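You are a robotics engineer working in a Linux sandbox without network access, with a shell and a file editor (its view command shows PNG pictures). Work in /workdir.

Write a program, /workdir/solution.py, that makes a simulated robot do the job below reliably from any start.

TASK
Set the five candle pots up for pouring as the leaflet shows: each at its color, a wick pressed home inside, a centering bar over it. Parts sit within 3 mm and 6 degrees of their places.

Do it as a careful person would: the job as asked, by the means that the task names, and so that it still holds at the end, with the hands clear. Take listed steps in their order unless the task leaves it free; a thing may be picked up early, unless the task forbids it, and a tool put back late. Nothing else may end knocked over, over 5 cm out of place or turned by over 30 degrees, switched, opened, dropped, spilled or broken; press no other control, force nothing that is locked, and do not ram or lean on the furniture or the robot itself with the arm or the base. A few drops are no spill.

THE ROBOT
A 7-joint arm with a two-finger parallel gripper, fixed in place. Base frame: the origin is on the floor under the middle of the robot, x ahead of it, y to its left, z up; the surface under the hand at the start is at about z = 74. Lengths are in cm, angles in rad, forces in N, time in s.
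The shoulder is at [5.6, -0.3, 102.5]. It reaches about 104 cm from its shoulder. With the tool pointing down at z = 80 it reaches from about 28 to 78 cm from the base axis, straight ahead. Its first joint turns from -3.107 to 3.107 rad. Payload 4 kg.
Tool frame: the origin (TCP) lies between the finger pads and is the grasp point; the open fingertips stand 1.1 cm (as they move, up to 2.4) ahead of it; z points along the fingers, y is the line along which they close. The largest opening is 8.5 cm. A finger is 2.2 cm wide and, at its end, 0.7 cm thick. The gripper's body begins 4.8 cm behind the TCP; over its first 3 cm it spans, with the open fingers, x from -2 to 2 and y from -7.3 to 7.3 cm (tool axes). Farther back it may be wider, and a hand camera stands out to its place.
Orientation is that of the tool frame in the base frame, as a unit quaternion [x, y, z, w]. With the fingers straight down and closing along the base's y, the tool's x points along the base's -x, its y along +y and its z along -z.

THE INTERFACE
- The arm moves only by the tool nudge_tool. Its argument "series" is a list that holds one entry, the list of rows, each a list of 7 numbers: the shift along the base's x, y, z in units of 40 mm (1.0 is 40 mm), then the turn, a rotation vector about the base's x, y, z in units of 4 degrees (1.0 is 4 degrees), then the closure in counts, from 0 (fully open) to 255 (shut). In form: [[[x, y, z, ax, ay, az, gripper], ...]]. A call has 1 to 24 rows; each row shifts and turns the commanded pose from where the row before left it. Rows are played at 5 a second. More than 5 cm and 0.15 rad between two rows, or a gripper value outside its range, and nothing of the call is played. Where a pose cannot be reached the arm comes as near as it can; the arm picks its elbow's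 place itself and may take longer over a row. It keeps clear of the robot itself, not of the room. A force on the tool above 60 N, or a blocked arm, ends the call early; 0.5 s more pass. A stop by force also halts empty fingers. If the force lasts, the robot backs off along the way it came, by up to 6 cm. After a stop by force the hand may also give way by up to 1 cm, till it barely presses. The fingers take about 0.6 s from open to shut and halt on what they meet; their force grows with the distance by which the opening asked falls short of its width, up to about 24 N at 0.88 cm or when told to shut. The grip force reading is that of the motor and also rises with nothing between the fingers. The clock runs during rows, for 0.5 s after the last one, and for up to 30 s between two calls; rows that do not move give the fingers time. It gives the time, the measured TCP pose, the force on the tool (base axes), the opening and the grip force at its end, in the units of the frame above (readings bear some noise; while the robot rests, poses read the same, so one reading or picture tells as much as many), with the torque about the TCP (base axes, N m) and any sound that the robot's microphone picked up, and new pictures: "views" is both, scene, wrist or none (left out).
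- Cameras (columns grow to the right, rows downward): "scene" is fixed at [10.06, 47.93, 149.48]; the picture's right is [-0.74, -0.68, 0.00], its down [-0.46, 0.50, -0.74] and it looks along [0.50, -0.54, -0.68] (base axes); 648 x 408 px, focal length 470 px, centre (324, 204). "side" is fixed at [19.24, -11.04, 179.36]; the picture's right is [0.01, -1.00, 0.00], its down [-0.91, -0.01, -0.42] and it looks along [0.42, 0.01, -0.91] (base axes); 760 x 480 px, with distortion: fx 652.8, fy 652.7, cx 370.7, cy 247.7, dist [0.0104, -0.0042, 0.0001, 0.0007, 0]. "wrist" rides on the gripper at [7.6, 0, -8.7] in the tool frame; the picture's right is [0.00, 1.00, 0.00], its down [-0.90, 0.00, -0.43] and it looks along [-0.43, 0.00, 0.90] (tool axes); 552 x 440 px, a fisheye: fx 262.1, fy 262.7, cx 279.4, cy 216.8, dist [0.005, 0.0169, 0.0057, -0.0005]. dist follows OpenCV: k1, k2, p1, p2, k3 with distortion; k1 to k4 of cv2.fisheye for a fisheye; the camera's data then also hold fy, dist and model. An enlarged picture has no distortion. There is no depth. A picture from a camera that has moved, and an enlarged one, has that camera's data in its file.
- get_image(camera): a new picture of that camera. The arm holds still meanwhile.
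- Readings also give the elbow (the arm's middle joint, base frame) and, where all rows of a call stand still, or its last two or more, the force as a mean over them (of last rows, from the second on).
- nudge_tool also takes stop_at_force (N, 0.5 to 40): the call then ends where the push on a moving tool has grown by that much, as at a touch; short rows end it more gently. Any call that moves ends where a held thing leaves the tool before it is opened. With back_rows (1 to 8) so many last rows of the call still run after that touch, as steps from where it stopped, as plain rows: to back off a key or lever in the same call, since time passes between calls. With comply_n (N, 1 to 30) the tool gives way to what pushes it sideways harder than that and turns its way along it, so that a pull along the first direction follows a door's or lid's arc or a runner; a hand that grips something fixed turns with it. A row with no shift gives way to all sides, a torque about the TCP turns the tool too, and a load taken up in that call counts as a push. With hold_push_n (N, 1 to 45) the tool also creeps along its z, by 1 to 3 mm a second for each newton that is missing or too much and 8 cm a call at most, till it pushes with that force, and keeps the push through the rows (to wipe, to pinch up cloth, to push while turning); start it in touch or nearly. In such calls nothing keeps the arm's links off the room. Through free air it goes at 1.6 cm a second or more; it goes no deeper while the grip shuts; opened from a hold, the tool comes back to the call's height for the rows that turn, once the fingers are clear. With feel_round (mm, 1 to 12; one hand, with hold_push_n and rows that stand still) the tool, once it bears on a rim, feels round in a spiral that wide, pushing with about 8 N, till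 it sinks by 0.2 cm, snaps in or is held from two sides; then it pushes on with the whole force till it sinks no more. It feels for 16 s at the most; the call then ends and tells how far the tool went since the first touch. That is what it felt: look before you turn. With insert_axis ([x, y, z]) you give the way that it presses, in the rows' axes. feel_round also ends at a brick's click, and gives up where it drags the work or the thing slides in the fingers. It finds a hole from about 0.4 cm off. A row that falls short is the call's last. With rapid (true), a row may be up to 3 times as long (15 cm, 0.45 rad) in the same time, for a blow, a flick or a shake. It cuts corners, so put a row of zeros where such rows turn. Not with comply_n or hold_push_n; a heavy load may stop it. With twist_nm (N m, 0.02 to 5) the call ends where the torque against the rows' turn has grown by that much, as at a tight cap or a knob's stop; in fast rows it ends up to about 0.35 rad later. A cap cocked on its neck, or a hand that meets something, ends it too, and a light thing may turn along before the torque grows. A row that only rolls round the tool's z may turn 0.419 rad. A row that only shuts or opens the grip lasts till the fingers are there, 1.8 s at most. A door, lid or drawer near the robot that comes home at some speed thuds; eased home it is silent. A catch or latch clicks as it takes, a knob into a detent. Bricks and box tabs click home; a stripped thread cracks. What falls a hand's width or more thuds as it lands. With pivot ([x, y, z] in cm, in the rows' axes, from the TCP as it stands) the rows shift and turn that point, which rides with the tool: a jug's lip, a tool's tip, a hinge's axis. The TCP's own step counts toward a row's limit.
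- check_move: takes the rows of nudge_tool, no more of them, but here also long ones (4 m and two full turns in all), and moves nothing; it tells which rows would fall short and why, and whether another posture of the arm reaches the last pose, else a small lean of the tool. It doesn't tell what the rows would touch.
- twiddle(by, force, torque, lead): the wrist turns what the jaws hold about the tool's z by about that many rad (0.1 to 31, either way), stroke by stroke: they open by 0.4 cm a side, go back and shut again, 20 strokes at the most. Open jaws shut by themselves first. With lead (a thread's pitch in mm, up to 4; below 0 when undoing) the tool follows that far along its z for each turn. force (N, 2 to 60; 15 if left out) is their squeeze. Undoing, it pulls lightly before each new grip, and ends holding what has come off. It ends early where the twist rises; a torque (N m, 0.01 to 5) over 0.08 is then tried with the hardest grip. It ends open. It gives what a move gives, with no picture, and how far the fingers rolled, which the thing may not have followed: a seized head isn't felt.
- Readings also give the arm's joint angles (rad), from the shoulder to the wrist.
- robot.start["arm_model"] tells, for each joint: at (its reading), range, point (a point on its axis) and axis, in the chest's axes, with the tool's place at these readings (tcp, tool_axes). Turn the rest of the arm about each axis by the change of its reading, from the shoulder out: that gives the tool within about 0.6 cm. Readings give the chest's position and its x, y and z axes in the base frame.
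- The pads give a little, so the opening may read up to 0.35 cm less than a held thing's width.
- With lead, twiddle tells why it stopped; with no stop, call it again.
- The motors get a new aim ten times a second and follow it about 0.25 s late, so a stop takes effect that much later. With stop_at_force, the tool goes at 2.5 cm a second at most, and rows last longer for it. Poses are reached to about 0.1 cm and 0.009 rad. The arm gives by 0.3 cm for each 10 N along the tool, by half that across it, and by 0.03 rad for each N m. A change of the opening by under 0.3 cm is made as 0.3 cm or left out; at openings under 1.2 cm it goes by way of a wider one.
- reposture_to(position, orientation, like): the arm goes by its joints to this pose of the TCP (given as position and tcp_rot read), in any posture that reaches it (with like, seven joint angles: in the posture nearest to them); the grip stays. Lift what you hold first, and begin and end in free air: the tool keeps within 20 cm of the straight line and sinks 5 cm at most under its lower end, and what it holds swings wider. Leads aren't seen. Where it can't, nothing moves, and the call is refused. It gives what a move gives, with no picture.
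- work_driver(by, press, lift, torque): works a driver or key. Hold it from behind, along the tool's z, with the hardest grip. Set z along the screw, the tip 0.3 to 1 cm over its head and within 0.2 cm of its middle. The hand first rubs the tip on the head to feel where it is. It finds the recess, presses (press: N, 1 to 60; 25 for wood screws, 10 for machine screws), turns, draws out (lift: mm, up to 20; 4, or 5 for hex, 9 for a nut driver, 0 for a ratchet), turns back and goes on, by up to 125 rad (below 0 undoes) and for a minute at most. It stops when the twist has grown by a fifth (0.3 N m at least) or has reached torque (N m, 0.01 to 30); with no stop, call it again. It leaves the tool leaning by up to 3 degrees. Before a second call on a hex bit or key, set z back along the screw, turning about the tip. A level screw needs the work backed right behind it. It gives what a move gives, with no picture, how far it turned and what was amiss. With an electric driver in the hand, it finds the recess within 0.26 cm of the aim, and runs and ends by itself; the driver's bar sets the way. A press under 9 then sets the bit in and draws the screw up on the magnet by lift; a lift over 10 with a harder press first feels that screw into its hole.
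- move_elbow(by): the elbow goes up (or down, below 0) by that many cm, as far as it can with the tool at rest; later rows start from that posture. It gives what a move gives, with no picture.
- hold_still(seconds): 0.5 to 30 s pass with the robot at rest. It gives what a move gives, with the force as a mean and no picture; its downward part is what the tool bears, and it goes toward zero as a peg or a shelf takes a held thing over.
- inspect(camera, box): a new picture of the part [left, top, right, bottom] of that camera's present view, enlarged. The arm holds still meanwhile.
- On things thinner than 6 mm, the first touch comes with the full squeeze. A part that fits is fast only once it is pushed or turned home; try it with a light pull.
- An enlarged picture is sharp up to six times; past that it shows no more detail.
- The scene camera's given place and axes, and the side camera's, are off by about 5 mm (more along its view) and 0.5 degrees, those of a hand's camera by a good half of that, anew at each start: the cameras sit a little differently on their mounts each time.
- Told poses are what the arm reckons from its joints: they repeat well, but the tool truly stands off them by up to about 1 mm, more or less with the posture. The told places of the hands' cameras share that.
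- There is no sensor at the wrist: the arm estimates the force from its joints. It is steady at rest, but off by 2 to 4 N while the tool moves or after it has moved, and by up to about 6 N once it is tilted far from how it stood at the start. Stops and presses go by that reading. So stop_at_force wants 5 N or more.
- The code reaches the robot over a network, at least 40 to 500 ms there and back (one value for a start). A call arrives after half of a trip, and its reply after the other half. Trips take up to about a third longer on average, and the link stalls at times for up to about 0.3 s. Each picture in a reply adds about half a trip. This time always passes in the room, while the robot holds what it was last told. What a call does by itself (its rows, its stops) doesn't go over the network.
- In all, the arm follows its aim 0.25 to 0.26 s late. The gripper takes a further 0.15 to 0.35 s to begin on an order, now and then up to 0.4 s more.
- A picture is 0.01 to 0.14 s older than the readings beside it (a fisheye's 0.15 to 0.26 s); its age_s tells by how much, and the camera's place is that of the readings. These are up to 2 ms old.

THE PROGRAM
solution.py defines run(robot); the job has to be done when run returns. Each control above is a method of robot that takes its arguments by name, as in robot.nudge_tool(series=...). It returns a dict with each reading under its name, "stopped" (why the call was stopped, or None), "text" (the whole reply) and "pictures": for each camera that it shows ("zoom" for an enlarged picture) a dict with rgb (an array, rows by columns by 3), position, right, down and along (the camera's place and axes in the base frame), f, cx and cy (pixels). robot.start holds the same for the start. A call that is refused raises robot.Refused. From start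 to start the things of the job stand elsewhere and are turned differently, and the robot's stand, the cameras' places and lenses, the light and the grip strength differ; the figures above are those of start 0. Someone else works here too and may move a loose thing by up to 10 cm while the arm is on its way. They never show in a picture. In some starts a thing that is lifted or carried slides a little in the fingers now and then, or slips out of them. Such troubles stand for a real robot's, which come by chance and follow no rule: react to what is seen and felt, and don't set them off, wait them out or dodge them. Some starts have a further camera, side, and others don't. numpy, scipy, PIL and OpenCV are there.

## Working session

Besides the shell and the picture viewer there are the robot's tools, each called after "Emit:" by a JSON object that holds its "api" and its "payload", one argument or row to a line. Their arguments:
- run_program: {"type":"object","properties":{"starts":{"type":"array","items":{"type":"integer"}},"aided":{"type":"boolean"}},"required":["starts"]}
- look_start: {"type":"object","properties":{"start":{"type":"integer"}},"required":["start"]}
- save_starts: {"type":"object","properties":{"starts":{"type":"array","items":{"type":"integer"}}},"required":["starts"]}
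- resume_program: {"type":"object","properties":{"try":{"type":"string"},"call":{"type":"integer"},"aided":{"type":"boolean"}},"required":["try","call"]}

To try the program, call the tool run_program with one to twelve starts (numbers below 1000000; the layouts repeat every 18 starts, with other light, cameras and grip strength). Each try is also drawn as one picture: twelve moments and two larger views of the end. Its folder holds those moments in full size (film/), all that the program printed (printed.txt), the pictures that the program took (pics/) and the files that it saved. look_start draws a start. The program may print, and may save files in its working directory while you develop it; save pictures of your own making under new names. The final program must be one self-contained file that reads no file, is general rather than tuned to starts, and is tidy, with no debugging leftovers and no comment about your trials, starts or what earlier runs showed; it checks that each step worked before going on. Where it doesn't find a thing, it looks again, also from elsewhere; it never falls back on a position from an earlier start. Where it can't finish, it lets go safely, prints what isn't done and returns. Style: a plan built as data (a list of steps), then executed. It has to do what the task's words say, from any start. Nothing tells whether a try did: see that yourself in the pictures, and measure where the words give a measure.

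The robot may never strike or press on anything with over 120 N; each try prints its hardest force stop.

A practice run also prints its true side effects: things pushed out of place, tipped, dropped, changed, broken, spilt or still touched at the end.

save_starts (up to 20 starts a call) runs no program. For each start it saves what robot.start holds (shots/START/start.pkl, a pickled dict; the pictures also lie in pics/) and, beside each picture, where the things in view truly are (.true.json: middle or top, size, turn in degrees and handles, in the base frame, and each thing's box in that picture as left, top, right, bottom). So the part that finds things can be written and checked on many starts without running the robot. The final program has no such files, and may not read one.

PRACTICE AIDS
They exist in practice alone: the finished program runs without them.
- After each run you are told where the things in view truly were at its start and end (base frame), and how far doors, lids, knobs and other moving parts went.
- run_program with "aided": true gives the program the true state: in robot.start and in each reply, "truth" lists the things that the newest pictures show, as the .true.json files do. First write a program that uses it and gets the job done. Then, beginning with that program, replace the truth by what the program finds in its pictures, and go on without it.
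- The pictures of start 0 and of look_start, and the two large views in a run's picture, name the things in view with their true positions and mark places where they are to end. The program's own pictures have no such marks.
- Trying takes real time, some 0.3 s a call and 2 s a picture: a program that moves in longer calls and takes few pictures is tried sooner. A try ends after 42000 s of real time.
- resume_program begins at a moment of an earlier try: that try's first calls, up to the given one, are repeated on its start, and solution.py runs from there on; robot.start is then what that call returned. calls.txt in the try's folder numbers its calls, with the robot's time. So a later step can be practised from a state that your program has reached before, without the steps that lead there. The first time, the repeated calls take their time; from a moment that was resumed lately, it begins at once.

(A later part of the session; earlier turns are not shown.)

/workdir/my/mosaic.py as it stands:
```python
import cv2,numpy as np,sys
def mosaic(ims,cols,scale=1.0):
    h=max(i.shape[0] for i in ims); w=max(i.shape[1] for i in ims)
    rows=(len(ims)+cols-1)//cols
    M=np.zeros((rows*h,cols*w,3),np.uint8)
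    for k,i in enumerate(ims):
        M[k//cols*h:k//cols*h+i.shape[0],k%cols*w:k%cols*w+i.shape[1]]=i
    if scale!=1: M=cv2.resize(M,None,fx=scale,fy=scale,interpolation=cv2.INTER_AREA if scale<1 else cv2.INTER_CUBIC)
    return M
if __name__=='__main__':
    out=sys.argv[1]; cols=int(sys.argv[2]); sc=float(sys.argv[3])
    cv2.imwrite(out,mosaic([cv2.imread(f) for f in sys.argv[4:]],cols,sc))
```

```bash
cd /workdir && cat src/p6_job.py; cat my/debug_tail.py; cat my/build.sh
```

```text
# ---------------------------------------------------------------- the job

TALLEST = TABLE_Z + 11.0
SURVEY = [(0.0, 48, 0.0), (0.6, 48, 0.0), (0.6, 66, 0.35), (0.0, 66, 0.35), (-0.6, 66, 0.35), (-0.6, 48, 0.0)]
CALIBRATION = [(-12, 14, 0, 0), (0, 14, 0, 0), (12, 14, 0, 0), (4, 18, -1.3, 0), (-4, 18, 1.3, 0), (0, 14, 0, 0.5)]
IN_HAND = (0.4, 0.25, 0.4, 0.01, 0.06, 0.015)
UPRIGHT = (0.5, 0.5, 0, 0, 0, 0)


def lookout(angle, distance, tilt):
    return hand(at_height(SHOULDER + distance * heading(angle), TABLE_Z + 31), angle, tilt)


class Job:
    """The robot at work. `load` is the part in the fingers, `held` its pose there, `stray` a part that has fallen."""

    def __init__(self, robot):
        self.arm = Arm(robot)
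        self.room = self.load = self.held = self.grip = self.stray = None
        self.checked = set()

    # ---- looking

    def survey(self, places=SURVEY):
        self.arm.opening = FULL_OPENING
        views = []
        for place in places:
            self.arm.move(lookout(*place))
            views.append(self.arm.view())
        return views

    def get_bearings(self, _=None):
        """Finds the board, calibrates the camera on its labels, and maps the table."""
        arm = self.arm
        arm.take_posture(lookout(*SURVEY[0]))
        views = self.survey()
        found = next(filter(None, map(find_board, views)), None)
        if not found:
            raise Mishap("the board is not in sight")
        board, colours = found
        close = []
        for y, height, swing, tilt in CALIBRATION:
            arm.move(hand(board.place([-3.0, y, height]), board.yaw + swing, tilt))
            close.append(arm.zoom(board.place(LABELS.points[np.abs(LABELS.points[:, 1] - y) < 12])))
        board, mount, error = calibrate(close, board)
        if error > 0.06:
            raise Mishap("the labels do not fit the pictures")
        arm.mount, self.room = mount, Room(board, colours)
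        for view in views:
            self.room.update(view.remount(mount))

    def search(self, kind, colour):
        """Maps the loose parts anew; if the one that is wanted stands nowhere, looks for it as a fallen one."""
        room = self.room
        self.arm.opening = FULL_OPENING
        self.travel(lookout(*SURVEY[0]))
        room.parts = [part for part in room.parts if part.placed]
        views = self.survey()
        for view in views:
            room.update(view)
        if not room.loose(kind, colour):
            raise Mishap(f"no {kind.name} is in sight")

    def look_round(self, point):
        """Pictures of a place from several sides."""
        self.arm.opening = FULL_OPENING
        out, views, skin = azimuth(point), [], hand_skin(FULL_OPENING)
        for aside, least_tilt in ((-13, 0.0), (0, -0.3), (13, 0.0), (0, 0.65)):
            poses = (hand(at_height(point + aside * heading(out + np.pi / 2) - 17 * np.tan(tilt) * heading(out),
                                    TABLE_Z + 17), out, tilt) for tilt in np.arange(least_tilt, 1.0, 0.1))
            pose = next((pose for pose in poses
                         if reachable(pose) and clearance(self.room.solids(), pose.place(skin)) > 2.0), None)
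            if pose:
                self.travel(pose)
                views.append(self.arm.view())
        return views

    def measure(self, part, spread, view=None):
        """Corrects the pose of a part from a close picture; tells whether it is there."""
        pose, borne = part.fit([view or self.arm.zoom(part.solid().skin())], part.pose, spread, 0.4)
        if borne.mean() > 0.5:
            part.pose = pose
        return borne.mean() > 0.5

    def check_load(self):
        """Measures how the part lies in the fingers, in which it may have slid down or swung."""
        part, tool = self.load, self.arm.tool
        pads = level(1.5 * UP)
        guesses = [(tool @ pads @ Pose(np.zeros(3), turn(Y * swing)) @ pads.inverse @ self.held).moved(-slide * UP)
                   for swing in (0, 0.08, -0.08, 0.16, -0.16, 0.24, -0.24) for slide in np.arange(0, 2.6, 0.5)]
        outline = part.outline(guesses[0].local(tool.place(self.arm.camera_on_tool.origin)))
        view = self.arm.zoom(np.concatenate([guess.place(outline.points) for guess in guesses[:18]]))
        best, most = None, 0.65
        for guess in guesses:
            pose, borne = part.fit([view], guess, IN_HAND, 0.35, tool.axes)
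            if borne.mean() > most + 0.02:
                best, most = pose, borne.mean()
            if most > 0.88:
                break
        if best is None:
            raise Mishap(f"the {part.name} is not where it should be in the fingers")
        self.held = tool.inverse @ best

    # ---- moving

    def travel(self, goal):
        """Goes to a pose over and past everything; a load is carried low, and over the bare table where it can be."""
        arm, room, part = self.arm, self.room, self.load
        skin, headroom, cruise = hand_skin(max(arm.opening, arm.width)), 1.5, TALLEST + 2.5
        if part:
            skin, headroom = np.concatenate([skin, part.solid(self.held).skin()]), part.headroom
            cruise = TABLE_Z if room.tall_things_known() else cruise
        way = find_way(arm.aim, goal, skin, Relief(room.solids(but=part)), headroom, cruise, bool(part))
        arm.move(way[0], way, goal, stride=3.0 if part else 4.5)

    def tool_for(self, pose):
        """The tool's pose that gives the load this one."""
        return pose @ self.held.inverse

    def hover(self, pose, point):
        """Holds the load at a pose, exactly so for one point of it."""
        self.arm.move(self.tool_for(pose), stride=1.5)
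        self.arm.align(self.held.place(point), pose.place(point))

    def above(self, target):
        return (self.arm.tool @ self.held).origin[2] - target.origin[2]

    def sink(self, target, beyond, stride, force):
        """Lowers the load onto the target; gives how far above it the load is when it stops."""
        self.arm.lower(self.arm.aim.origin[2] - self.above(target) - beyond, stride, force)
        if not self.holding():
            raise Mishap(f"the {self.load.name} has left the fingers")
        return self.above(target)

    # ---- taking and putting down

    def holding(self):
        return self.arm.width > self.grip.width - min(0.4, self.grip.width / 2)

    def choose_grip(self, parts):
        """The part and grip that cost least and have room; failing that, those with the most room."""
        options = sorted(((grip, part) for part in parts for grip in part.grips()), key=lambda option: option[0].cost)
        skins = {opening: hand_skin(opening) for opening in {grip.opening for grip, _ in options}}
        best, least = None, np.inf
        for grip, part in options:
            if grip.cost > least:
                break
            points = grip.tool.place(skins[grip.opening])
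            room = clearance(self.room.solids(but=part), np.concatenate([points, points + 2.5 * UP]))
            cost = grip.cost + 3.0 * max(0.8 - room, 0.0)
            if room > 0.05 and cost < least:
                best, least = (part, grip), cost
        if best is None:
            raise Mishap("there is no room for the fingers")
        return best

    def close_on(self, part, grip):
        """Comes straight down on a part and closes the fingers on it."""
        arm = self.arm
        arm.opening = grip.opening
        arm.move(within_reach(grip.tool.at_height(arm.aim.origin[2])))
        if arm.lower(grip.tool.origin[2], 0.5, 8) and arm.tool.origin[2] > grip.tool.origin[2] + 0.4:
            raise Mishap(f"the fingers met something above the {part.name}")
        arm.grip(0.0)
        self.grip = grip
        if not self.holding() or arm.width > grip.width + 0.25:
            raise Mishap(f"the fingers did not close on the {part.name}")
        self.load, self.held = part, part.seized(arm.tool, grip.width)

    def take(self, kind, colour=None, choose=list):
        """Finds a loose part, looks at it from close by, and closes the fingers on it."""
        arm, room = self.arm, self.room
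        for _ in range(8):
            if not room.loose(kind, colour):
                self.search(kind, colour)
            part, planned = self.choose_grip(choose(room.loose(kind, colour)))
            arm.opening = FULL_OPENING
            self.travel(within_reach(planned.tool.at_height(TABLE_Z + part.look_from)))
            view = arm.view()
            if part not in room.update(view):
                room.parts.remove(part)
                continue
            self.measure(part, ON_TABLE if kind is Bar else UPRIGHT, view)
            _, grip = self.choose_grip([part])
            if apart(grip.tool.origin, planned.tool.origin) > 2.0 or abs(twist(grip.tool) - twist(planned.tool)) > 0.6:
                continue
            self.close_on(part, grip)
            if grip.width < BAR_LENGTH:
                return part
            self.set_aside()
        raise Mishap(f"no {kind.name} could be taken")

    def let_go(self, rise):
        arm, part = self.arm, self.load
        part.pose = arm.tool @ self.held
        arm.grip(min(self.grip.width + 1.1, FULL_OPENING))
        self.load = None
        arm.rise(rise)

    def set_aside(self):
        """Puts the load down, upright if it can be, on a free spot of the table."""
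        arm, part, solids = self.arm, self.load, self.room.solids(but=self.load)
        _, resting = part.rest(self.held)
        spots = [at_height(SHOULDER + distance * heading(angle), 0.0)
                 for angle in np.arange(-0.9, 0.91, 0.1) for distance in np.arange(40.0, 68.0, 3.0)]
        options = []
        for spot in spots:
            room = clearance(solids, spot + (TABLE_Z + 0.5) * UP)
            for side in np.arange(-1.6, 1.7, 0.4) if spot[0] > 43 and room > 5.5 else ():
                tool = level(spot, azimuth(spot) + side) @ resting
                cost = apart(spot, arm.aim.origin) + 6 * abs(side) + 4 * max(9 - room, 0) + 2 * max(apart(spot, SHOULDER) - 56, 0)
                options.append((cost, tool))
        skin = hand_skin(FULL_OPENING)
        tool = next((tool for _, tool in sorted(options, key=lambda option: option[0])
                     if reachable(tool) and clearance(solids, tool.place(skin)) > 1.5), None)
        if tool is None:
            raise Mishap("there is no free spot")
        self.travel(tool.moved(part.headroom * UP))
        self.sink(tool @ self.held, 0.5, 0.15, 5)
        self.let_go(8.0)

    # ---- after a mishap

    def recover(self):
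        """Gets the hand empty and clear."""
        arm = self.arm
        self.checked.clear()
        arm.play([arm.aim] * 3)
        if self.load:
            self.stray = self.load
            if self.holding():
                self.set_aside()
            else:
                self.load.pose, self.load = arm.tool @ self.held, None
        arm.grip(min(arm.width + 0.8, FULL_OPENING))
        arm.rise(max(TALLEST + 3.0 - arm.aim.origin[2], 0.0))
        if arm.contorted:
            self.travel(lookout(*SURVEY[0]))
            arm.take_posture(lookout(*SURVEY[0]))

    def tidy(self):
        """Finds the stray part and stands it upright on the table."""
        part, self.stray = self.stray, None
        self.room.parts.remove(part)
        views = self.look_round(part.pose.origin)
        for view in views:
            self.room.update(view)

    # ---- the steps

    def seat_pot(self, colour):
        target = self.room.socket(colour)
        pot = self.take(Pot, colour)
        over = target.moved(3.3 * UP)
        self.travel(self.tool_for(over))
        for _ in range(3):
            self.check_load()
            self.hover(target.moved(1.8 * UP), -POT_HEIGHT * UP)
            if self.sink(target, 0.25, 0.2, 6) > 0.4:
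                self.arm.feel_down(0.3, 10)
            if self.above(target) < 0.4:
                break
            self.arm.move(self.tool_for(over), stride=1.5)
        else:
            raise Mishap("the pot does not go into its socket")
        self.let_go(7.0)
        pot.pose = target
        if not self.measure(pot, UPRIGHT) or apart(pot.pose.origin, target.origin) > 0.3:
            self.stray = pot
            raise Mishap("the pot does not sit in its socket")
        pot.placed = True

    def press_wick(self, colour):
        arm, room, pot = self.arm, self.room, self.room.placed(Pot, colour)
        target = pot.pose.moved((POT_FLOOR + TAB_TOP - POT_HEIGHT) * UP)
        wick = self.take(Wick, choose=lambda wicks: [min(wicks, key=lambda w: room.board.local(w.pose.origin)[1])])
        self.travel(self.tool_for(target.moved(9.0 * UP)))
        self.check_load()
        arm.move(self.tool_for(target.moved(7.0 * UP)))
        self.hover(target.moved(0.7 * UP), np.zeros(3))
        arm.heard = ""
        self.sink(target, 0.55, 0.08, 25)
        self.let_go(6.0)
        if "snap" not in arm.heard:
            self.stray = wick
            self.press_from_above(target)
        wick.pose, wick.colour, wick.placed, self.stray = target, colour, True, None
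        self.measure(pot, UPRIGHT)

    def press_from_above(self, target):
        """Presses on the end of a wick with the shut fingers."""
        arm = self.arm
        tip = target.place((WICK_LENGTH - TAB_TOP) * UP)
        arm.grip(0.0)
        arm.move(hand(tip + UP, target.yaw) @ level([0.0, -0.35, -fingertips(0.0)]))
        arm.lower(arm.aim.origin[2] - 2.3, 0.1, 30)
        arm.rise(4.0)
        if "snap" not in arm.heard:
            raise Mishap("the wick did not snap home")

    def lay_bar(self, colour):
        pot = self.room.placed(Pot, colour)
        target = pot.pose.moved((BAR_HEIGHT - BAR_LUG) * UP)
        bar = self.take(Bar)
        over = target.moved(6.0 * UP)
        self.travel(self.tool_for(over))
        for aside in (0 * X, 0.15 * X, -0.15 * X, 0.15 * Y, -0.15 * Y):
            self.check_load()
            self.hover(target.moved(aside + 4.7 * UP), -BAR_HEIGHT * UP)
            if self.sink(target, 0.25, 0.25, 6) < 0.2:
                break
            self.arm.move(self.tool_for(over), stride=1.5)
        else:
            raise Mishap("the bar does not go over the wick")
        self.let_go(7.0)
        if not self.measure(bar, ON_TABLE) or apart(bar.pose.origin, target.origin) > 0.25:
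            self.stray = bar
            raise Mishap("the bar does not sit on its pot")
        bar.colour, bar.placed = colour, True


Step = namedtuple("Step", "colour kind needs action")


def make_plan(room):
    def distance(colour):
        return min((apart(pot.pose.origin, SHOULDER) for pot in room.loose(Pot, colour)), default=np.inf)

    return ([Step(colour, Pot, None, Job.seat_pot) for colour in sorted(room.colours, key=distance)]
            + [Step(colour, Wick, Pot, Job.press_wick) for colour in room.colours]
            + [Step(colour, Bar, Wick, Job.lay_bar) for colour in room.colours[::-1]])


def run(robot):
    job = Job(robot)
    job.get_bearings()
    for step in make_plan(job.room):
        if step.needs and not job.room.placed(step.needs, step.colour):
            continue
        for _ in range(3):
            try:
                if job.stray:
                    job.tidy()
                step.action(job, step.colour)
                break
            except Mishap:
                job.recover()
        else:
            print(f"Not done: {step.colour} {step.kind.name}")
    job.travel(lookout(*SURVEY[0]))


# ======== debug appendix (never part of the final program)
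import pickle as _pk, time as _t, traceback as _tb
_LOG=[]; _TXT=open('log.txt','w'); _ST={}
np.set_printoptions(precision=2,suppress=True,linewidth=200)
def _say(*a): print(*a,file=_TXT,flush=True)
def _snap():
    r=_ST['job'].room; T=lambda p:p and (p.origin,p.axes)
    return r and dict(board=T(r.board),colours=r.colours,stand=T(r.stand),leaflet=T(r.leaflet),parts=[(p.name,T(p.pose),p.colour,p.placed) for p in r.parts])
class _Spy:
    def __init__(s,r): s.r=r; s.start=r.start; s.Refused=r.Refused; s.n=0; s.last=r.start
    def __getattr__(s,name):
        f=getattr(s.r,name)
        def g(**kw):
            s.n+=1
            try: r=f(**kw)
            except Exception as e: _say(s.n,name,'REFUSED',e); raise
            if name in('get_image','inspect'):
                p=r['pictures']['zoom' if name=='inspect' else 'wrist']; _ST['truth']=r.get('truth')
                _LOG.append(dict(room=_snap(),tag=_ST.get('tag',''),n=s.n,pic=dict(p,rgb=cv2.imencode('.jpg',p['rgb'],[1,97])[1]),read={k:v for k,v in s.last.items() if k not in('pictures','truth','text')},truth=r.get('truth'),mount=_ST['job'].arm.mount.copy(),fits=[]))
                _say(s.n,name,'pic',len(_LOG)-1)
            else:
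                s.last=r
                _say(s.n,name[:5],len(kw.get('series',[[]])[0]),{k:v for k,v in kw.items() if k in('stop_at_force','hold_push_n')} or '','t%.0f'%r['time_s'],r['position'],'F',r['force'],'w',r['width'],r.get('heard') or '',(r['stopped'] or '')[:150])
            return r
        return g
_fit=Part.fit
def _pfit(self,views,guess,spread,reach,frame=np.eye(3)):
    p,b=_fit(self,views,guess,spread,reach,frame)
    if len(views)==1:
        for e in _LOG[::-1][:1]: e['fits'].append((self.name,p.origin,p.axes,b.mean()))
        if _LOG and len(_LOG[-1]['fits'])>1: return p,b
        _say('   fit',p.origin,'d',(p.origin-guess.origin)@frame,'rot',np.degrees(rotation_vector(p.axes@guess.axes.T))@frame,'borne %.2f'%b.mean(),*_truth(self,p))
    return p,b
Part.fit=_pfit
def _truth(part,p):
    k={'wick':'tabbed'}.get(part.name,part.name); mid=part.solid(p).middle
    c=[t for t in _ST.get('truth') or [] if k in t['name']]
    if not c: return ''
    t=min(c,key=lambda t:np.linalg.norm(t['centre']-mid)); return ('err',mid-t['centre'],t['tilt'],t['yaw'])
_cal=calibrate
def calibrate(v,b):
    r=_cal(v,b); _say('   calib',r[0].origin,'%.4f'%r[0].yaw,r[1][:3],np.degrees(r[1][3:]),'%.3f'%r[2]); return r
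def _wrap(name,top):
    f=getattr(Job,name)
    def g(self,*a,**k):
        _ST['job']=self
        if top: _ST['tag']=name+' '+' '.join(x for x in a if isinstance(x,str))
        if name not in('choose_grip','sink','check_load'): _say('==' if top else '  -',name,*[x for x in a if isinstance(x,(str,float))])
        try: r=f(self,*a,**k)
        except Mishap as e:
            _say('!! MISHAP in',name,e)
            if top: print('MISHAP',_ST['tag'],'call',self.arm.robot.n,str(e)[:110])
            raise
        if name=='choose_grip': _say('     ',r[0].name,r[0].pose.origin,'cost %.2f twist %.2f lean %.2f open'%(r[1].cost,twist(r[1].tool),np.pi-r[1].tool.lean),r[1].opening)
        if name=='sink': _say('      above %.2f'%r)
        if name=='check_load' and len(_LOG[-1]['fits'])>1:
            _say('      refit',len(_LOG[-1]['fits']),'best %.2f'%max(f[3] for f in _LOG[-1]['fits']),self.held.origin,*_truth(self.load,self.arm.tool@self.held))
        if name=='locate': _say('      located',a[0].name,a[0].solid().middle,'lean %.0f'%np.degrees(a[0].pose.lean),*_truth(a[0],a[0].pose))
        return r
    setattr(Job,name,g)
for _n in ('get_bearings','seat_pot','press_wick','lay_bar'): _wrap(_n,True)
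for _n in ('search','choose_grip','sink','press_from_above','set_aside','recover','tidy','locate','check_load'):
    if hasattr(Job,_n): _wrap(_n,False)
_run=run
def run(robot):
    spy=_Spy(robot); t=_t.process_time()
    try: _run(spy)
    except Exception: _tb.print_exc(file=_TXT); print(_tb.format_exc()[-600:])
    finally:
        _say('cpu %.0f'%(_t.process_time()-t)); _pk.dump(_LOG,open('log2.pkl','wb'))
#!/bin/sh
cd /workdir
cat src/p*.py > solution.py
[ "$1" = final ] || cat my/debug_tail.py >> solution.py
python -c "import ast;ast.parse(open('/workdir/solution.py').read())" && wc -l solution.py
```

Emit:
{"api": "run_program", "payload": {
  "starts": [0,3],
  "aided": true
}}

```text
start 0: the program ran to its end; ended at 586 s after 247 calls; force stops 0; side effects: none; picture: runs/014_start0/film.png
truly, at the start (base frame, cm): red candle pot middle [77.6, 29.6, 77.1], turned 59.0 degrees; centering bar middle [45.1, -27.8, 74.7], turned -28.0 degrees; cream candle pot middle [67.4, 23.0, 77.1], turned 137.0 degrees; centering bar middle [52.5, -35.8, 74.7], turned -59.0 degrees; teal candle pot middle [46.2, 19.5, 77.1], turned -29.0 degrees; centering bar middle [70.2, -29.7, 74.7], turned 84.0 degrees; yellow candle pot middle [70.0, 11.3, 77.1], turned -116.0 degrees; centering bar middle [64.3, -54.3, 74.7], turned -155.0 degrees; blue candle pot middle [53.0, 29.3, 77.1], turned 149.0 degrees; centering bar middle [58.9, -46.7, 74.7], turned -176.0 degrees; tabbed wick middle [69.4, 1.0, 79.5], turned -80.0 degrees; tabbed wick middle [70.3, -4.1, 79.5], turned -80.0 degrees; tabbed wick middle [71.3, -9.2, 79.5], turned -80.0 degrees; tabbed wick middle [72.2, -14.3, 79.5], turned -80.0 degrees; tabbed wick middle [73.2, -19.4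, 79.5], turned -80.0 degrees
truly, at the end (base frame, cm): red candle pot middle [59.7, 8.7, 77.9], turned 35.0 degrees; centering bar middle [59.7, 8.8, 81.4], turned 0.0 degrees; cream candle pot middle [59.6, 0.3, 77.9], turned 118.0 degrees; centering bar middle [59.7, 0.4, 81.4], turned 0.0 degrees; teal candle pot middle [59.6, -8.1, 77.9], turned -52.0 degrees; centering bar middle [59.7, -16.4, 81.4], turned 180.0 degrees; yellow candle pot middle [59.6, -16.4, 77.9], turned -126.0 degrees; centering bar middle [59.5, -25.0, 81.4], turned 180.0 degrees; blue candle pot middle [59.5, -24.9, 77.9], turned 123.0 degrees; centering bar middle [59.5, -8.1, 81.4], turned 180.0 degrees; tabbed wick middle [59.7, 8.7, 80.1], turned -72.0 degrees; tabbed wick middle [59.6, 0.3, 80.1], turned -72.0 degrees; tabbed wick middle [59.6, -8.1, 80.1], turned -68.0 degrees; tabbed wick middle [59.6, -16.4, 80.1], turned -66.0 degrees; tabbed wick middle [59.5, -24.9, 80.1], turned -69.0 degrees; wick stand middle [71.1, -8.1, 74.8], turned -79.0 degrees

start 3: the program ran to its end; ended at 500 s after 244 calls; force stops 0; side effects: none; picture: runs/014_start3/film.png
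truly, at the start (base frame, cm): red candle pot middle [69.0, 22.5, 77.1], turned 79.0 degrees; centering bar middle [42.8, -37.9, 74.7], turned -130.0 degrees; cream candle pot middle [71.6, 13.7, 77.1], turned -85.0 degrees; centering bar middle [62.7, -40.9, 74.7], turned -109.0 degrees; teal candle pot middle [45.8, -0.2, 77.1], turned 16.0 degrees; centering bar middle [74.5, -32.5, 74.7], turned 71.0 degrees; yellow candle pot middle [76.4, 4.9, 77.1], turned -79.0 degrees; centering bar middle [52.1, -42.8, 74.7], turned -89.0 degrees; blue candle pot middle [41.3, 10.3, 77.1], turned -85.0 degrees; centering bar middle [71.2, -49.8, 74.7], turned 105.0 degrees; tabbed wick middle [73.3, -3.3, 79.5], turned -98.0 degrees; tabbed wick middle [72.6, -8.5, 79.5], turned -98.0 degrees; tabbed wick middle [71.9, -13.6, 79.5], turned -98.0 degrees; tabbed wick middle [71.2, -18.8, 79.5], turned -98.0 degrees; tabbed wick middle [70.4, -23.9, 79.5], turned -98.0 degrees
truly, at the end (base frame, cm): red candle pot middle [59.6, 3.8, 77.9], turned 58.0 degrees; centering bar middle [59.7, -13.0, 81.4], turned 0.0 degrees; cream candle pot middle [59.6, -4.6, 77.9], turned -101.0 degrees; centering bar middle [59.7, -4.6, 81.4], turned 0.0 degrees; teal candle pot middle [59.7, -13.0, 77.9], turned 16.0 degrees; centering bar middle [59.6, -29.9, 81.4], turned -180.0 degrees; yellow candle pot middle [59.7, -21.4, 77.9], turned -83.0 degrees; centering bar middle [59.7, 3.8, 81.4], turned 0.0 degrees; blue candle pot middle [59.6, -29.9, 77.9], turned -101.0 degrees; centering bar middle [59.7, -21.4, 81.4], turned -180.0 degrees; tabbed wick middle [59.6, 3.8, 80.1], turned -105.0 degrees; tabbed wick middle [59.6, -4.6, 80.1], turned -90.0 degrees; tabbed wick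 middle [59.7, -13.0, 80.1], turned -64.0 degrees; tabbed wick middle [59.7, -21.4, 80.1], turned -63.0 degrees; tabbed wick middle [59.6, -29.9, 80.1], turned -66.0 degrees; wick stand middle [71.9, -13.4, 74.8], turned -98.0 degrees
```

```bash
cd /workdir && ls runs | tail -5 && for r in 014_start0 014_start3; do echo $r; grep -n -E "MISHAP|refit|cpu|REFUSED" runs/$r/log.txt | head -20; cat runs/$r/printed.txt | head; done
```

```text
013_start4
013_start8
013_start9
014_start0
014_start3
014_start0
360:cpu 31
014_start3
357:cpu 32
```

```bash
cd /workdir && cat my/data.py my/pic.py my/lg.sh my/t_dry.py; ls my; ls runs/014_start0 | head -20; du -sh runs; df -h /workdir | tail -1
```

```text
import sys,glob,pickle,cv2,json,numpy as np
sys.path.insert(0,'/workdir/my')
from mosaic import mosaic
def load_src(parts=None):
    ns={'__name__':'sol'}
    import types
    m=types.ModuleType('sol'); sys.modules['sol']=m
    for f in sorted(glob.glob('/workdir/src/p*.py')):
        exec(compile(open(f).read(),f,'exec'),m.__dict__)
    return m
def survey(s): return pickle.load(open(glob.glob(f'/workdir/runs/00[89]_start{s}')[0]+'/log.pkl','rb'))
def layout(s):
    T={}
    for c in ('scene','side','wrist'):
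        for t in json.load(open(f'/workdir/shots/{s%18}/pics/000_{c}.true.json'))['things']:
            T[(t['name'],tuple(t['centre']))]=t
    return list(T.values())
np.set_printoptions(precision=3,suppress=True,linewidth=170)
def overlay(m,v,items,scale=1.0,tag=''):
    im=cv2.resize(v.rgb[...,::-1].astype(np.uint8),None,fx=scale,fy=scale,interpolation=cv2.INTER_CUBIC)
    for o,p in items:
        e=m.find_edges(v,o,p,0.06); ok=e.found&(abs(m.misfit(v,o,p,e))<np.maximum(0.04,1/e.scale))
        for (a,b),k in zip(v.project(p.place(o.points))*scale,ok):
            if abs(a)<9999 and abs(b)<9999: cv2.circle(im,(int((a-.5)*16),int((b-.5)*16)),18,(0,255,0) if k else (255,0,255),-1,cv2.LINE_AA,4)
    cv2.putText(im,tag,(5,22),0,0.6,(0,0,255),2)
    return im
# usage: pic.py RUN n1 n2 ... (pic indices) ; writes my/a.png with fits overlaid
from data import *
m=load_src()
run=sys.argv[1]; L=pickle.load(open(f'/workdir/runs/{run}/log2.pkl','rb'))
def view(e,m=m):
    p=dict(e['pic'],rgb=cv2.imdecode(e['pic']['rgb'],1)); return m.View(p,e['mount'])
if __name__=='__main__':
    ims=[]
    for a in sys.argv[2:]:
        e=L[int(a)]; v=view(e)
        items=[({'pot':m.Pot,'wick':m.Wick,'bar':m.Bar}[o].outline(m.Pose(p,ax).local(v.camera.origin)),m.Pose(p,ax)) for o,p,ax,b in sorted(e['fits'],key=lambda f:-f[3])[:1]]
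        ims.append(overlay(m,v,items,1.0,f"{a} n{e['n']}"))
    cv2.imwrite('/workdir/my/a.png',mosaic(ims,min(len(ims),3) if len(ims)!=4 else 2))
#!/bin/sh
# usage: lg.sh RUN FROMCALL TOCALL
awk -v a=$2 -v b=$3 '{ if ($1 ~ /^[0-9]+$/) n=$1; if (n+0>=a && n+0<=b) print }' /workdir/runs/$1/log.txt | sed 's/stopped in row/STOP/; s/; the commanded.*//; s/the force on the tool changed by as much as was asked/force/; s/{.stop_at_force.: \([0-9]*\)}/saf\1/; s/ candle pot//; s/centering //; s/tabbed //' | cut -c1-170
# dry run of the planning (no pictures, ideal arm) over the true layouts
from data import *
import time
m=load_src()
class FakeArm(m.Arm):
    def __init__(s): s.aim=m.lookout(0,48,0); s.opening=8.53; s.heard='snap'; s.rows=0; s.trace=[]; s.w=8.53
    tool=property(lambda s:s.aim); width=property(lambda s:max(s.opening,s.w if s.opening<0.1 else 0))
    def play(s,poses,**o):
        for p in poses:
            assert np.linalg.norm(p.origin-s.aim.origin)<5 and np.linalg.norm(m.rotation_vector(p.axes@s.aim.axes.T))<0.15
            if not m.reachable(p): print('   unreachable row',p.origin,np.linalg.norm(m.wrist(p)))
            s.aim=p; s.trace.append((p,J.load))
        s.rows+=len(poses); s.heard='snap'
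    def view(s): return None
def room_of(s):
    T=layout(s); P={}
    import re
    for t in T:
        if not any(t['name']==k[0] and m.apart(t['centre'],k[1])<1 for k in P): P[(t['name'],tuple(t['centre']))]=t
    L=survey(18+s); views=[m.View(e['pic'] if 'pic' in e else e,np.zeros(6)) for e in L] if 0 else None
    return list(P.values())
if __name__=='__main__':
  for s in map(int,sys.argv[1:]):
    L=survey(18+s); pics=[e['pic'] if isinstance(e,dict) else e[1] for e in L]
    views=[m.View(p,np.zeros(6)) for p in pics]
    b,c=next(filter(None,map(m.find_board,views))); room=m.Room(b,c)
    for v in views: room.update(v)
    J=m.Job.__new__(m.Job); J.arm=FakeArm(); J.room=room; J.load=J.stray=None; J.checked=set()
    room.update=lambda v:list(room.parts); J.measure=lambda *a:True; J.check_load=lambda:None
    co=J.close_on
    def close_on(p,g): J.arm.w=g.width; co(p,g)
    J.close_on=close_on
    t=time.process_time(); n=[len(room.loose(k)) for k in (m.Pot,m.Wick,m.Bar)]
    im=np.full((600,1300,3),255,np.uint8); px=lambda p:(int((62-p[1])*9),int((100-p[0])*9))
    for so in room.solids(): cv2.polylines(im,[cv2.convexHull(np.array([px(p) for p in so.skin()]))],True,(0,0,0))
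    for st in m.make_plan(room):
        try: st.action(J,st.colour)
        except m.Mishap as e: print(s,st.colour,st.kind.name,e); J.load=None
    for (a,l),(b,_) in zip(J.arm.trace,J.arm.trace[1:]):
        if l: cv2.line(im,px(a.origin),px(b.origin),tuple(int(x) for x in cv2.applyColorMap(np.uint8([[np.clip((a.origin[2]-76)*14,0,255)]]),cv2.COLORMAP_JET)[0,0]),2)
    cv2.imwrite('a.png',im)
    print(s,n,'rows',J.arm.rows,'cpu %.0f'%(time.process_time()-t))
a.png
b.png
ba0.py
base0.py
base1.py
build.sh
data.py
debug_tail.py
lg.sh
m_scene_a.png
m_scene_b.png
m_side_a.png
m_side_b.png
mosaic.py
mount0.npy
o1.txt
o2.txt
old2
pic.py
show.py
slides.py
t_board.py
t_col.py
t_dry.py
t_fine.py
t_parts.py
t_plan.py
t_x.py
v0.py
calls.txt
film
film.png
log.txt
log2.pkl
pics
printed.txt
solution.py
876M	runs
/dev/vda        252G  2.4G   79G   3% /
```

View /workdir/runs/014_start3/film.png

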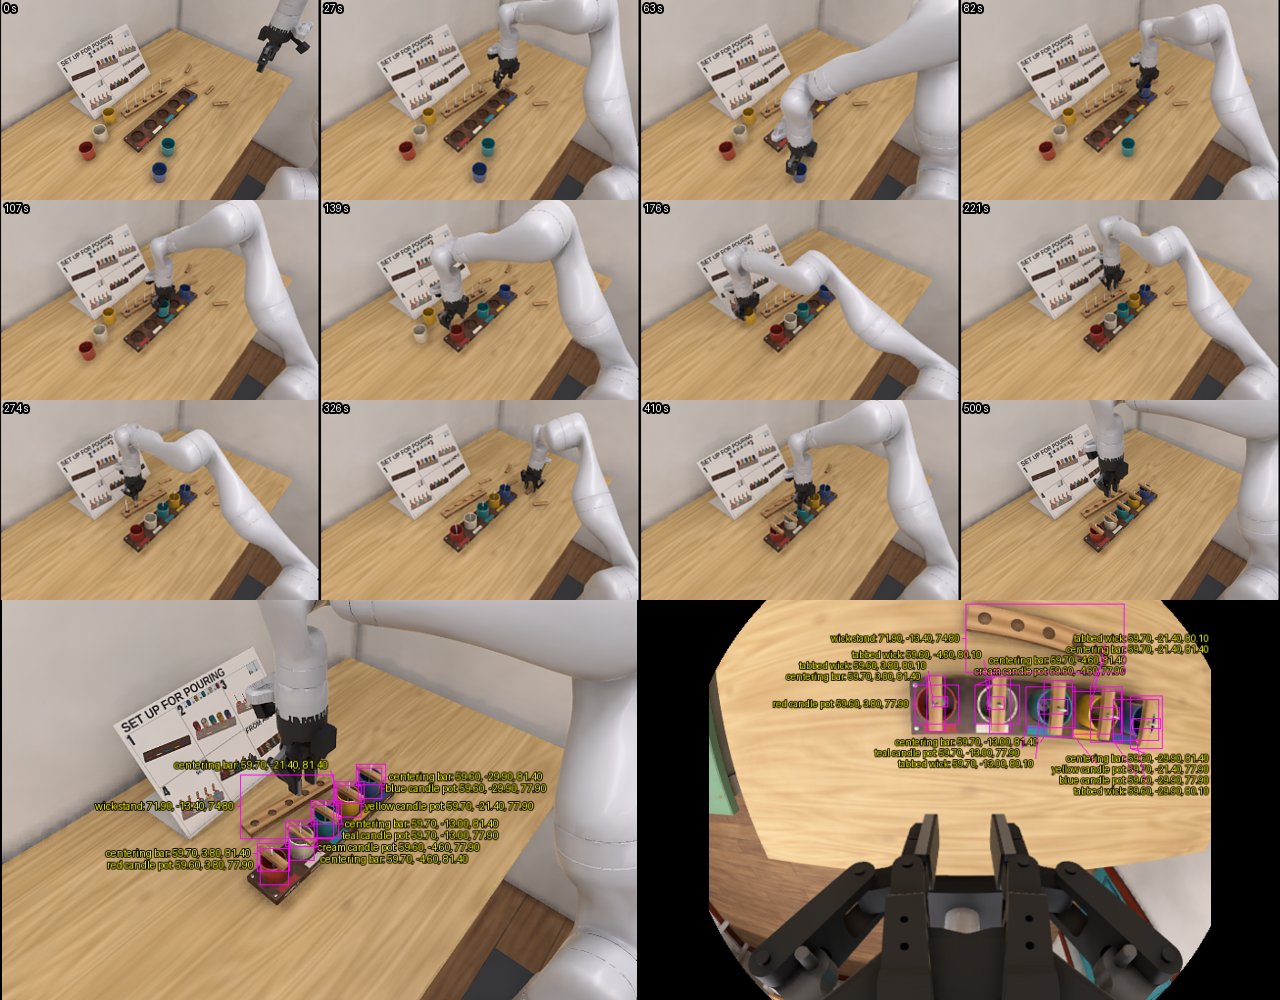

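```bash
cd /workdir && cat my/slides.py; python my/slides.py runs/014_start0 runs/014_start3 2>&1 | tail -40; sh my/lg.sh 014_start3 0 70
```

```text
import sys,re,glob
for run in sys.argv[1:]:
    out=[];tag='';prev=''
    for l in open(run+'/log.txt'):
        if l.startswith('=='): tag=l.split()[1][:1]; first=True
        m=re.match(r'\s+fit \[.*?\] d \[(.*?)\] rot \[(.*?)\] borne (\S+)',l)
        if m and 'inspect' in prev and first:
            d=[float(x) for x in m[1].split()]; r=[float(x) for x in m[2].split()]
            out.append(f"{tag}{d[0]:.1f}/{d[2]:.1f}/{r[1]:.0f}"+('' if float(m[3])>.85 else '?')); first=False
        prev=l
    print(run[5:],' '.join(out).replace('-0.0','0').replace('0.0','0').replace('-0 ','0 '))
014_start0 s-0.1/0.1/0 s-0.2/0/0 s-0.1/0/0 s-0.1/0/0 s-0.1/0/0 p0.1/-0.1/0 p0.1/-0.1/0 p0.1/-0.1/0 p0/-0.1/0 p0.1/-0.2/0 l0.1/0/0 l0.1/0/0 l-0.1/0/1 l0/0.5/1 l-0.1/0/1
014_start3 s0/0.1/0 s0/0.1/0 s0/0.1/0 s0/0.4/0 s0/0.1/0 p0.1/0/-1 p0.1/0/0 p0.1/0/-1 p0/0/0 p0.1/0/0 l0.1/0.1/0 l0.1/0.1/0 l0.1/0.1/0 l0.1/0.2/-1 l0.1/0.1/0
== get_bearings
1 repos 0  t7 [54.05, 0.0, 104.97] F [-0.4, 0.2, 0.5] w 8.52  
2 nudge 2  t8 [53.95, 0.02, 105.01] F [0.1, 0.4, 0.8] w 8.52  
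3 get_image pic 0
4 nudge 12  t11 [45.59, 27.15, 105.01] F [-0.8, -0.4, -1.2] w 8.52  
5 get_image pic 1
6 nudge 8  t13 [60.43, 37.27, 105.0] F [-1.4, 1.0, -1.1] w 8.52  
7 get_image pic 2
8 nudge 16  t17 [71.99, 0.03, 104.96] F [-1.3, 0.1, 0.4] w 8.52  
9 get_image pic 3
10 nudge 16  t21 [60.46, -37.25, 105.01] F [0.6, -0.1, -0.5] w 8.52  
11 get_image pic 4
12 nudge 8  t23 [45.55, -27.03, 105.03] F [-0.2, -0.8, -0.2] w 8.52  
13 get_image pic 5
14 nudge 9  t27 [57.12, -24.76, 90.06] F [-1.4, 0.5, -0.8] w 8.52  
15 inspect pic 6
16 nudge 6  t29 [57.09, -12.76, 90.09] F [-0.8, 0.8, -0.8] w 8.52  
17 inspect pic 7
18 nudge 6  t31 [57.13, -0.73, 90.09] F [-0.2, 0.4, -0.1] w 8.52  
19 inspect pic 8
20 nudge 17  t35 [57.11, -8.79, 94.09] F [-0.5, 0.1, 0.0] w 8.52  
21 inspect pic 9
22 nudge 24  t40 [57.14, -15.94, 94.11] F [-0.7, 0.3, 0.6] w 8.52  
23 nudge 7  t42 [57.14, -16.79, 94.13] F [-1.7, 0.3, 0.0] w 8.52  
24 inspect pic 10
25 nudge 22  t47 [57.11, -12.74, 90.07] F [-0.7, 0.2, -0.4] w 8.52  
26 inspect pic 11
   calib [ 59.63 -12.95  76.05] -0.0006 [-0.14  0.23 -0.2 ] [-0.47  0.12  0.04] 0.013
== seat_pot blue
      pot [41.29 10.45 80.2 ] cost 0.00 twist 0.00 lean 0.00 open 7.2
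27 nudge 13  t63 [41.31, 10.48, 87.03] F [-1.7, 1.4, 0.2] w 8.52  
28 get_image pic 12
   fit [41.37 10.36 80.2 ] d [ 0.31 -0.07  0.  ] rot [0. 0. 0.] borne 0.74 err [0.07 0.06 0.  ] 0 -85.0
      pot [41.37 10.36 80.2 ] cost 0.00 twist 0.00 lean 0.00 open 7.2
29 nudge 2  t66 [41.4, 10.4, 87.02] F [-1.4, 1.1, 0.7] w 7.2  
30 nudge 17 saf8 t70 [41.34, 10.41, 78.98] F [-1.4, 1.4, 0.2] w 7.2  
31 nudge 2  t72 [41.34, 10.4, 78.99] F [-1.4, 1.5, -0.1] w 5.47  
32 nudge 24  t77 [56.33, -26.18, 83.13] F [-1.6, 0.6, -1.6] w 5.47  
33 nudge 7  t79 [59.58, -29.7, 83.19] F [-0.4, 1.9, -0.5] w 5.47  
34 inspect pic 13
   fit [ 59.56 -29.58  84.31] d [-0.04 -0.12  0.09] rot [-0.05 -0.35  0.27] borne 0.93 err [ 0.03  0.11 -0.09] 0 -101.0
35 nudge 3  t80 [59.6, -29.76, 81.81] F [-1.5, 1.2, -1.4] w 5.47  
36 nudge 2  t81 [59.75, -29.89, 81.64] F [-1.2, 1.7, -1.6] w 5.47  
37 nudge 2  t82 [59.58, -29.86, 81.68] F [-1.1, 1.2, -1.2] w 5.47  
38 nudge 11 saf6 t85 [59.61, -29.92, 79.82] F [-0.7, 1.9, 2.9] w 5.47  
      above -0.06
39 nudge 2  t87 [59.6, -29.92, 79.83] F [0.2, 1.1, -0.4] w 6.77  
40 nudge 7  t89 [59.61, -29.92, 86.61] F [-1.6, 0.2, -0.5] w 6.77  
41 inspect pic 14
   fit [ 59.65 -29.81  81.  ] d [ 0.03 -0.06  0.  ] rot [0. 0. 0.] borne 0.80 err [0.05 0.09 0.  ] 0 -101.0
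== seat_pot teal
      pot [45.86  0.03 80.2 ] cost 0.00 twist 0.00 lean 0.00 open 7.2
42 nudge 15  t93 [45.78, 0.13, 87.1] F [-0.3, 0.9, -0.5] w 8.52  
43 get_image pic 15
   fit [45.91 -0.11 80.2 ] d [ 0.2  -0.11  0.  ] rot [0. 0. 0.] borne 0.80 err [0.11 0.09 0.  ] 0 16.0
      pot [45.91 -0.11 80.2 ] cost 0.00 twist 0.00 lean 0.00 open 7.2
44 nudge 2  t95 [45.84, 0.05, 87.07] F [-0.6, 0.8, -0.5] w 7.25  
45 nudge 17 saf8 t99 [45.89, -0.03, 79.05] F [-0.1, 0.4, -0.4] w 7.25  
46 nudge 2  t101 [45.89, -0.05, 79.06] F [0.0, 1.0, 0.3] w 5.57  
47 nudge 15  t104 [59.59, -12.84, 83.33] F [0.2, 0.6, -2.5] w 5.57  
48 inspect pic 16
   fit [ 59.56 -12.75  84.36] d [-0.04 -0.09  0.11] rot [ 0.09 -0.33  0.17] borne 0.93 err [ 0.05  0.05 -0.14] 0 16.0
49 nudge 3  t106 [59.59, -12.94, 81.87] F [0.2, 1.1, -1.1] w 5.57  
50 nudge 2  t107 [59.71, -13.07, 81.81] F [-0.9, 1.3, -1.7] w 5.57  
51 nudge 2  t108 [59.6, -13.12, 81.76] F [-0.7, 1.0, -1.3] w 5.57  
52 nudge 11 saf6 t110 [59.68, -13.1, 79.88] F [-2.3, 1.5, 2.6] w 5.57  
      above -0.09
53 nudge 2  t112 [59.69, -13.1, 79.64] F [-1.2, 0.5, -0.5] w 6.72  
54 nudge 7  t114 [59.64, -13.09, 86.71] F [-0.5, 0.9, -0.8] w 6.72  
55 inspect pic 17
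   fit [ 59.71 -12.95  81.  ] d [0.09 0.   0.  ] rot [0. 0. 0.] borne 0.84 err [0.11 0.05 0.  ] 0 16.0
== seat_pot red
      pot [69.02 22.5  80.2 ] cost 0.00 twist 0.00 lean 0.00 open 7.2
56 nudge 16  t118 [69.01, 22.59, 87.08] F [-1.4, 0.8, -1.5] w 8.52  
57 get_image pic 18
   fit [69.02 22.52 80.2 ] d [ 0.36 -0.03  0.  ] rot [0. 0. 0.] borne 0.60 err [0.02 0.02 0.  ] 0 79.0
      pot [69.02 22.52 80.2 ] cost 0.00 twist 0.00 lean 0.00 open 7.2
58 nudge 2  t120 [69.02, 22.58, 87.13] F [-1.3, 0.9, -1.2] w 7.2  
59 nudge 17 saf8 t124 [69.0, 22.6, 79.11] F [0.2, 2.2, -0.6] w 7.2  
60 nudge 2  t126 [69.0, 22.58, 79.14] F [-1.1, 2.1, -0.3] w 5.52  
61 nudge 18  t131 [59.6, 3.93, 83.46] F [-0.5, 1.7, -1.7] w 5.52  
62 inspect pic 19
   fit [59.58  4.02 84.43] d [-0.02 -0.09  0.08] rot [ 0.07 -0.46  0.18] borne 0.95 err [ 0.07  0.02 -0.07] 0 59.0
63 nudge 3  t132 [59.7, 3.84, 82.02] F [-0.3, 0.6, -1.7] w 5.52  
64 nudge 2  t133 [59.65, 3.74, 81.83] F [-0.4, 1.8, -1.5] w 5.52  
65 nudge 11 saf6 t136 [59.7, 3.75, 79.95] F [-0.5, 0.8, -0.7] w 5.52  STOP 11: force
      above -0.08
66 nudge 2  t137 [59.7, 3.75, 79.96] F [-0.5, 0.7, -0.8] w 6.67  
67 nudge 7  t139 [59.62, 3.75, 86.98] F [-0.6, 1.0, -0.6] w 6.67  
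68 inspect pic 20
   fit [59.71  3.87 81.  ] d [0.08 0.02 0.  ] rot [0. 0. 0.] borne 0.86 err [0.11 0.07 0.  ] 0 59.0
== seat_pot cream
      pot [71.6  13.67 80.2 ] cost 0.00 twist 0.00 lean 0.00 open 7.2
69 nudge 9  t142 [71.63, 13.76, 87.06] F [-0.9, 1.0, 0.5] w 8.52  
70 get_image pic 21
   fit [71.68 13.83 80.2 ] d [-0.08 -0.08  0.  ] rot [0. 0. 0.] borne 0.99 err [0.08 0.13 0.  ] 0 -85.0
      pot [71.68 13.83 80.2 ] cost 0.00 twist 0.00 lean 0.00 open 7.2
```

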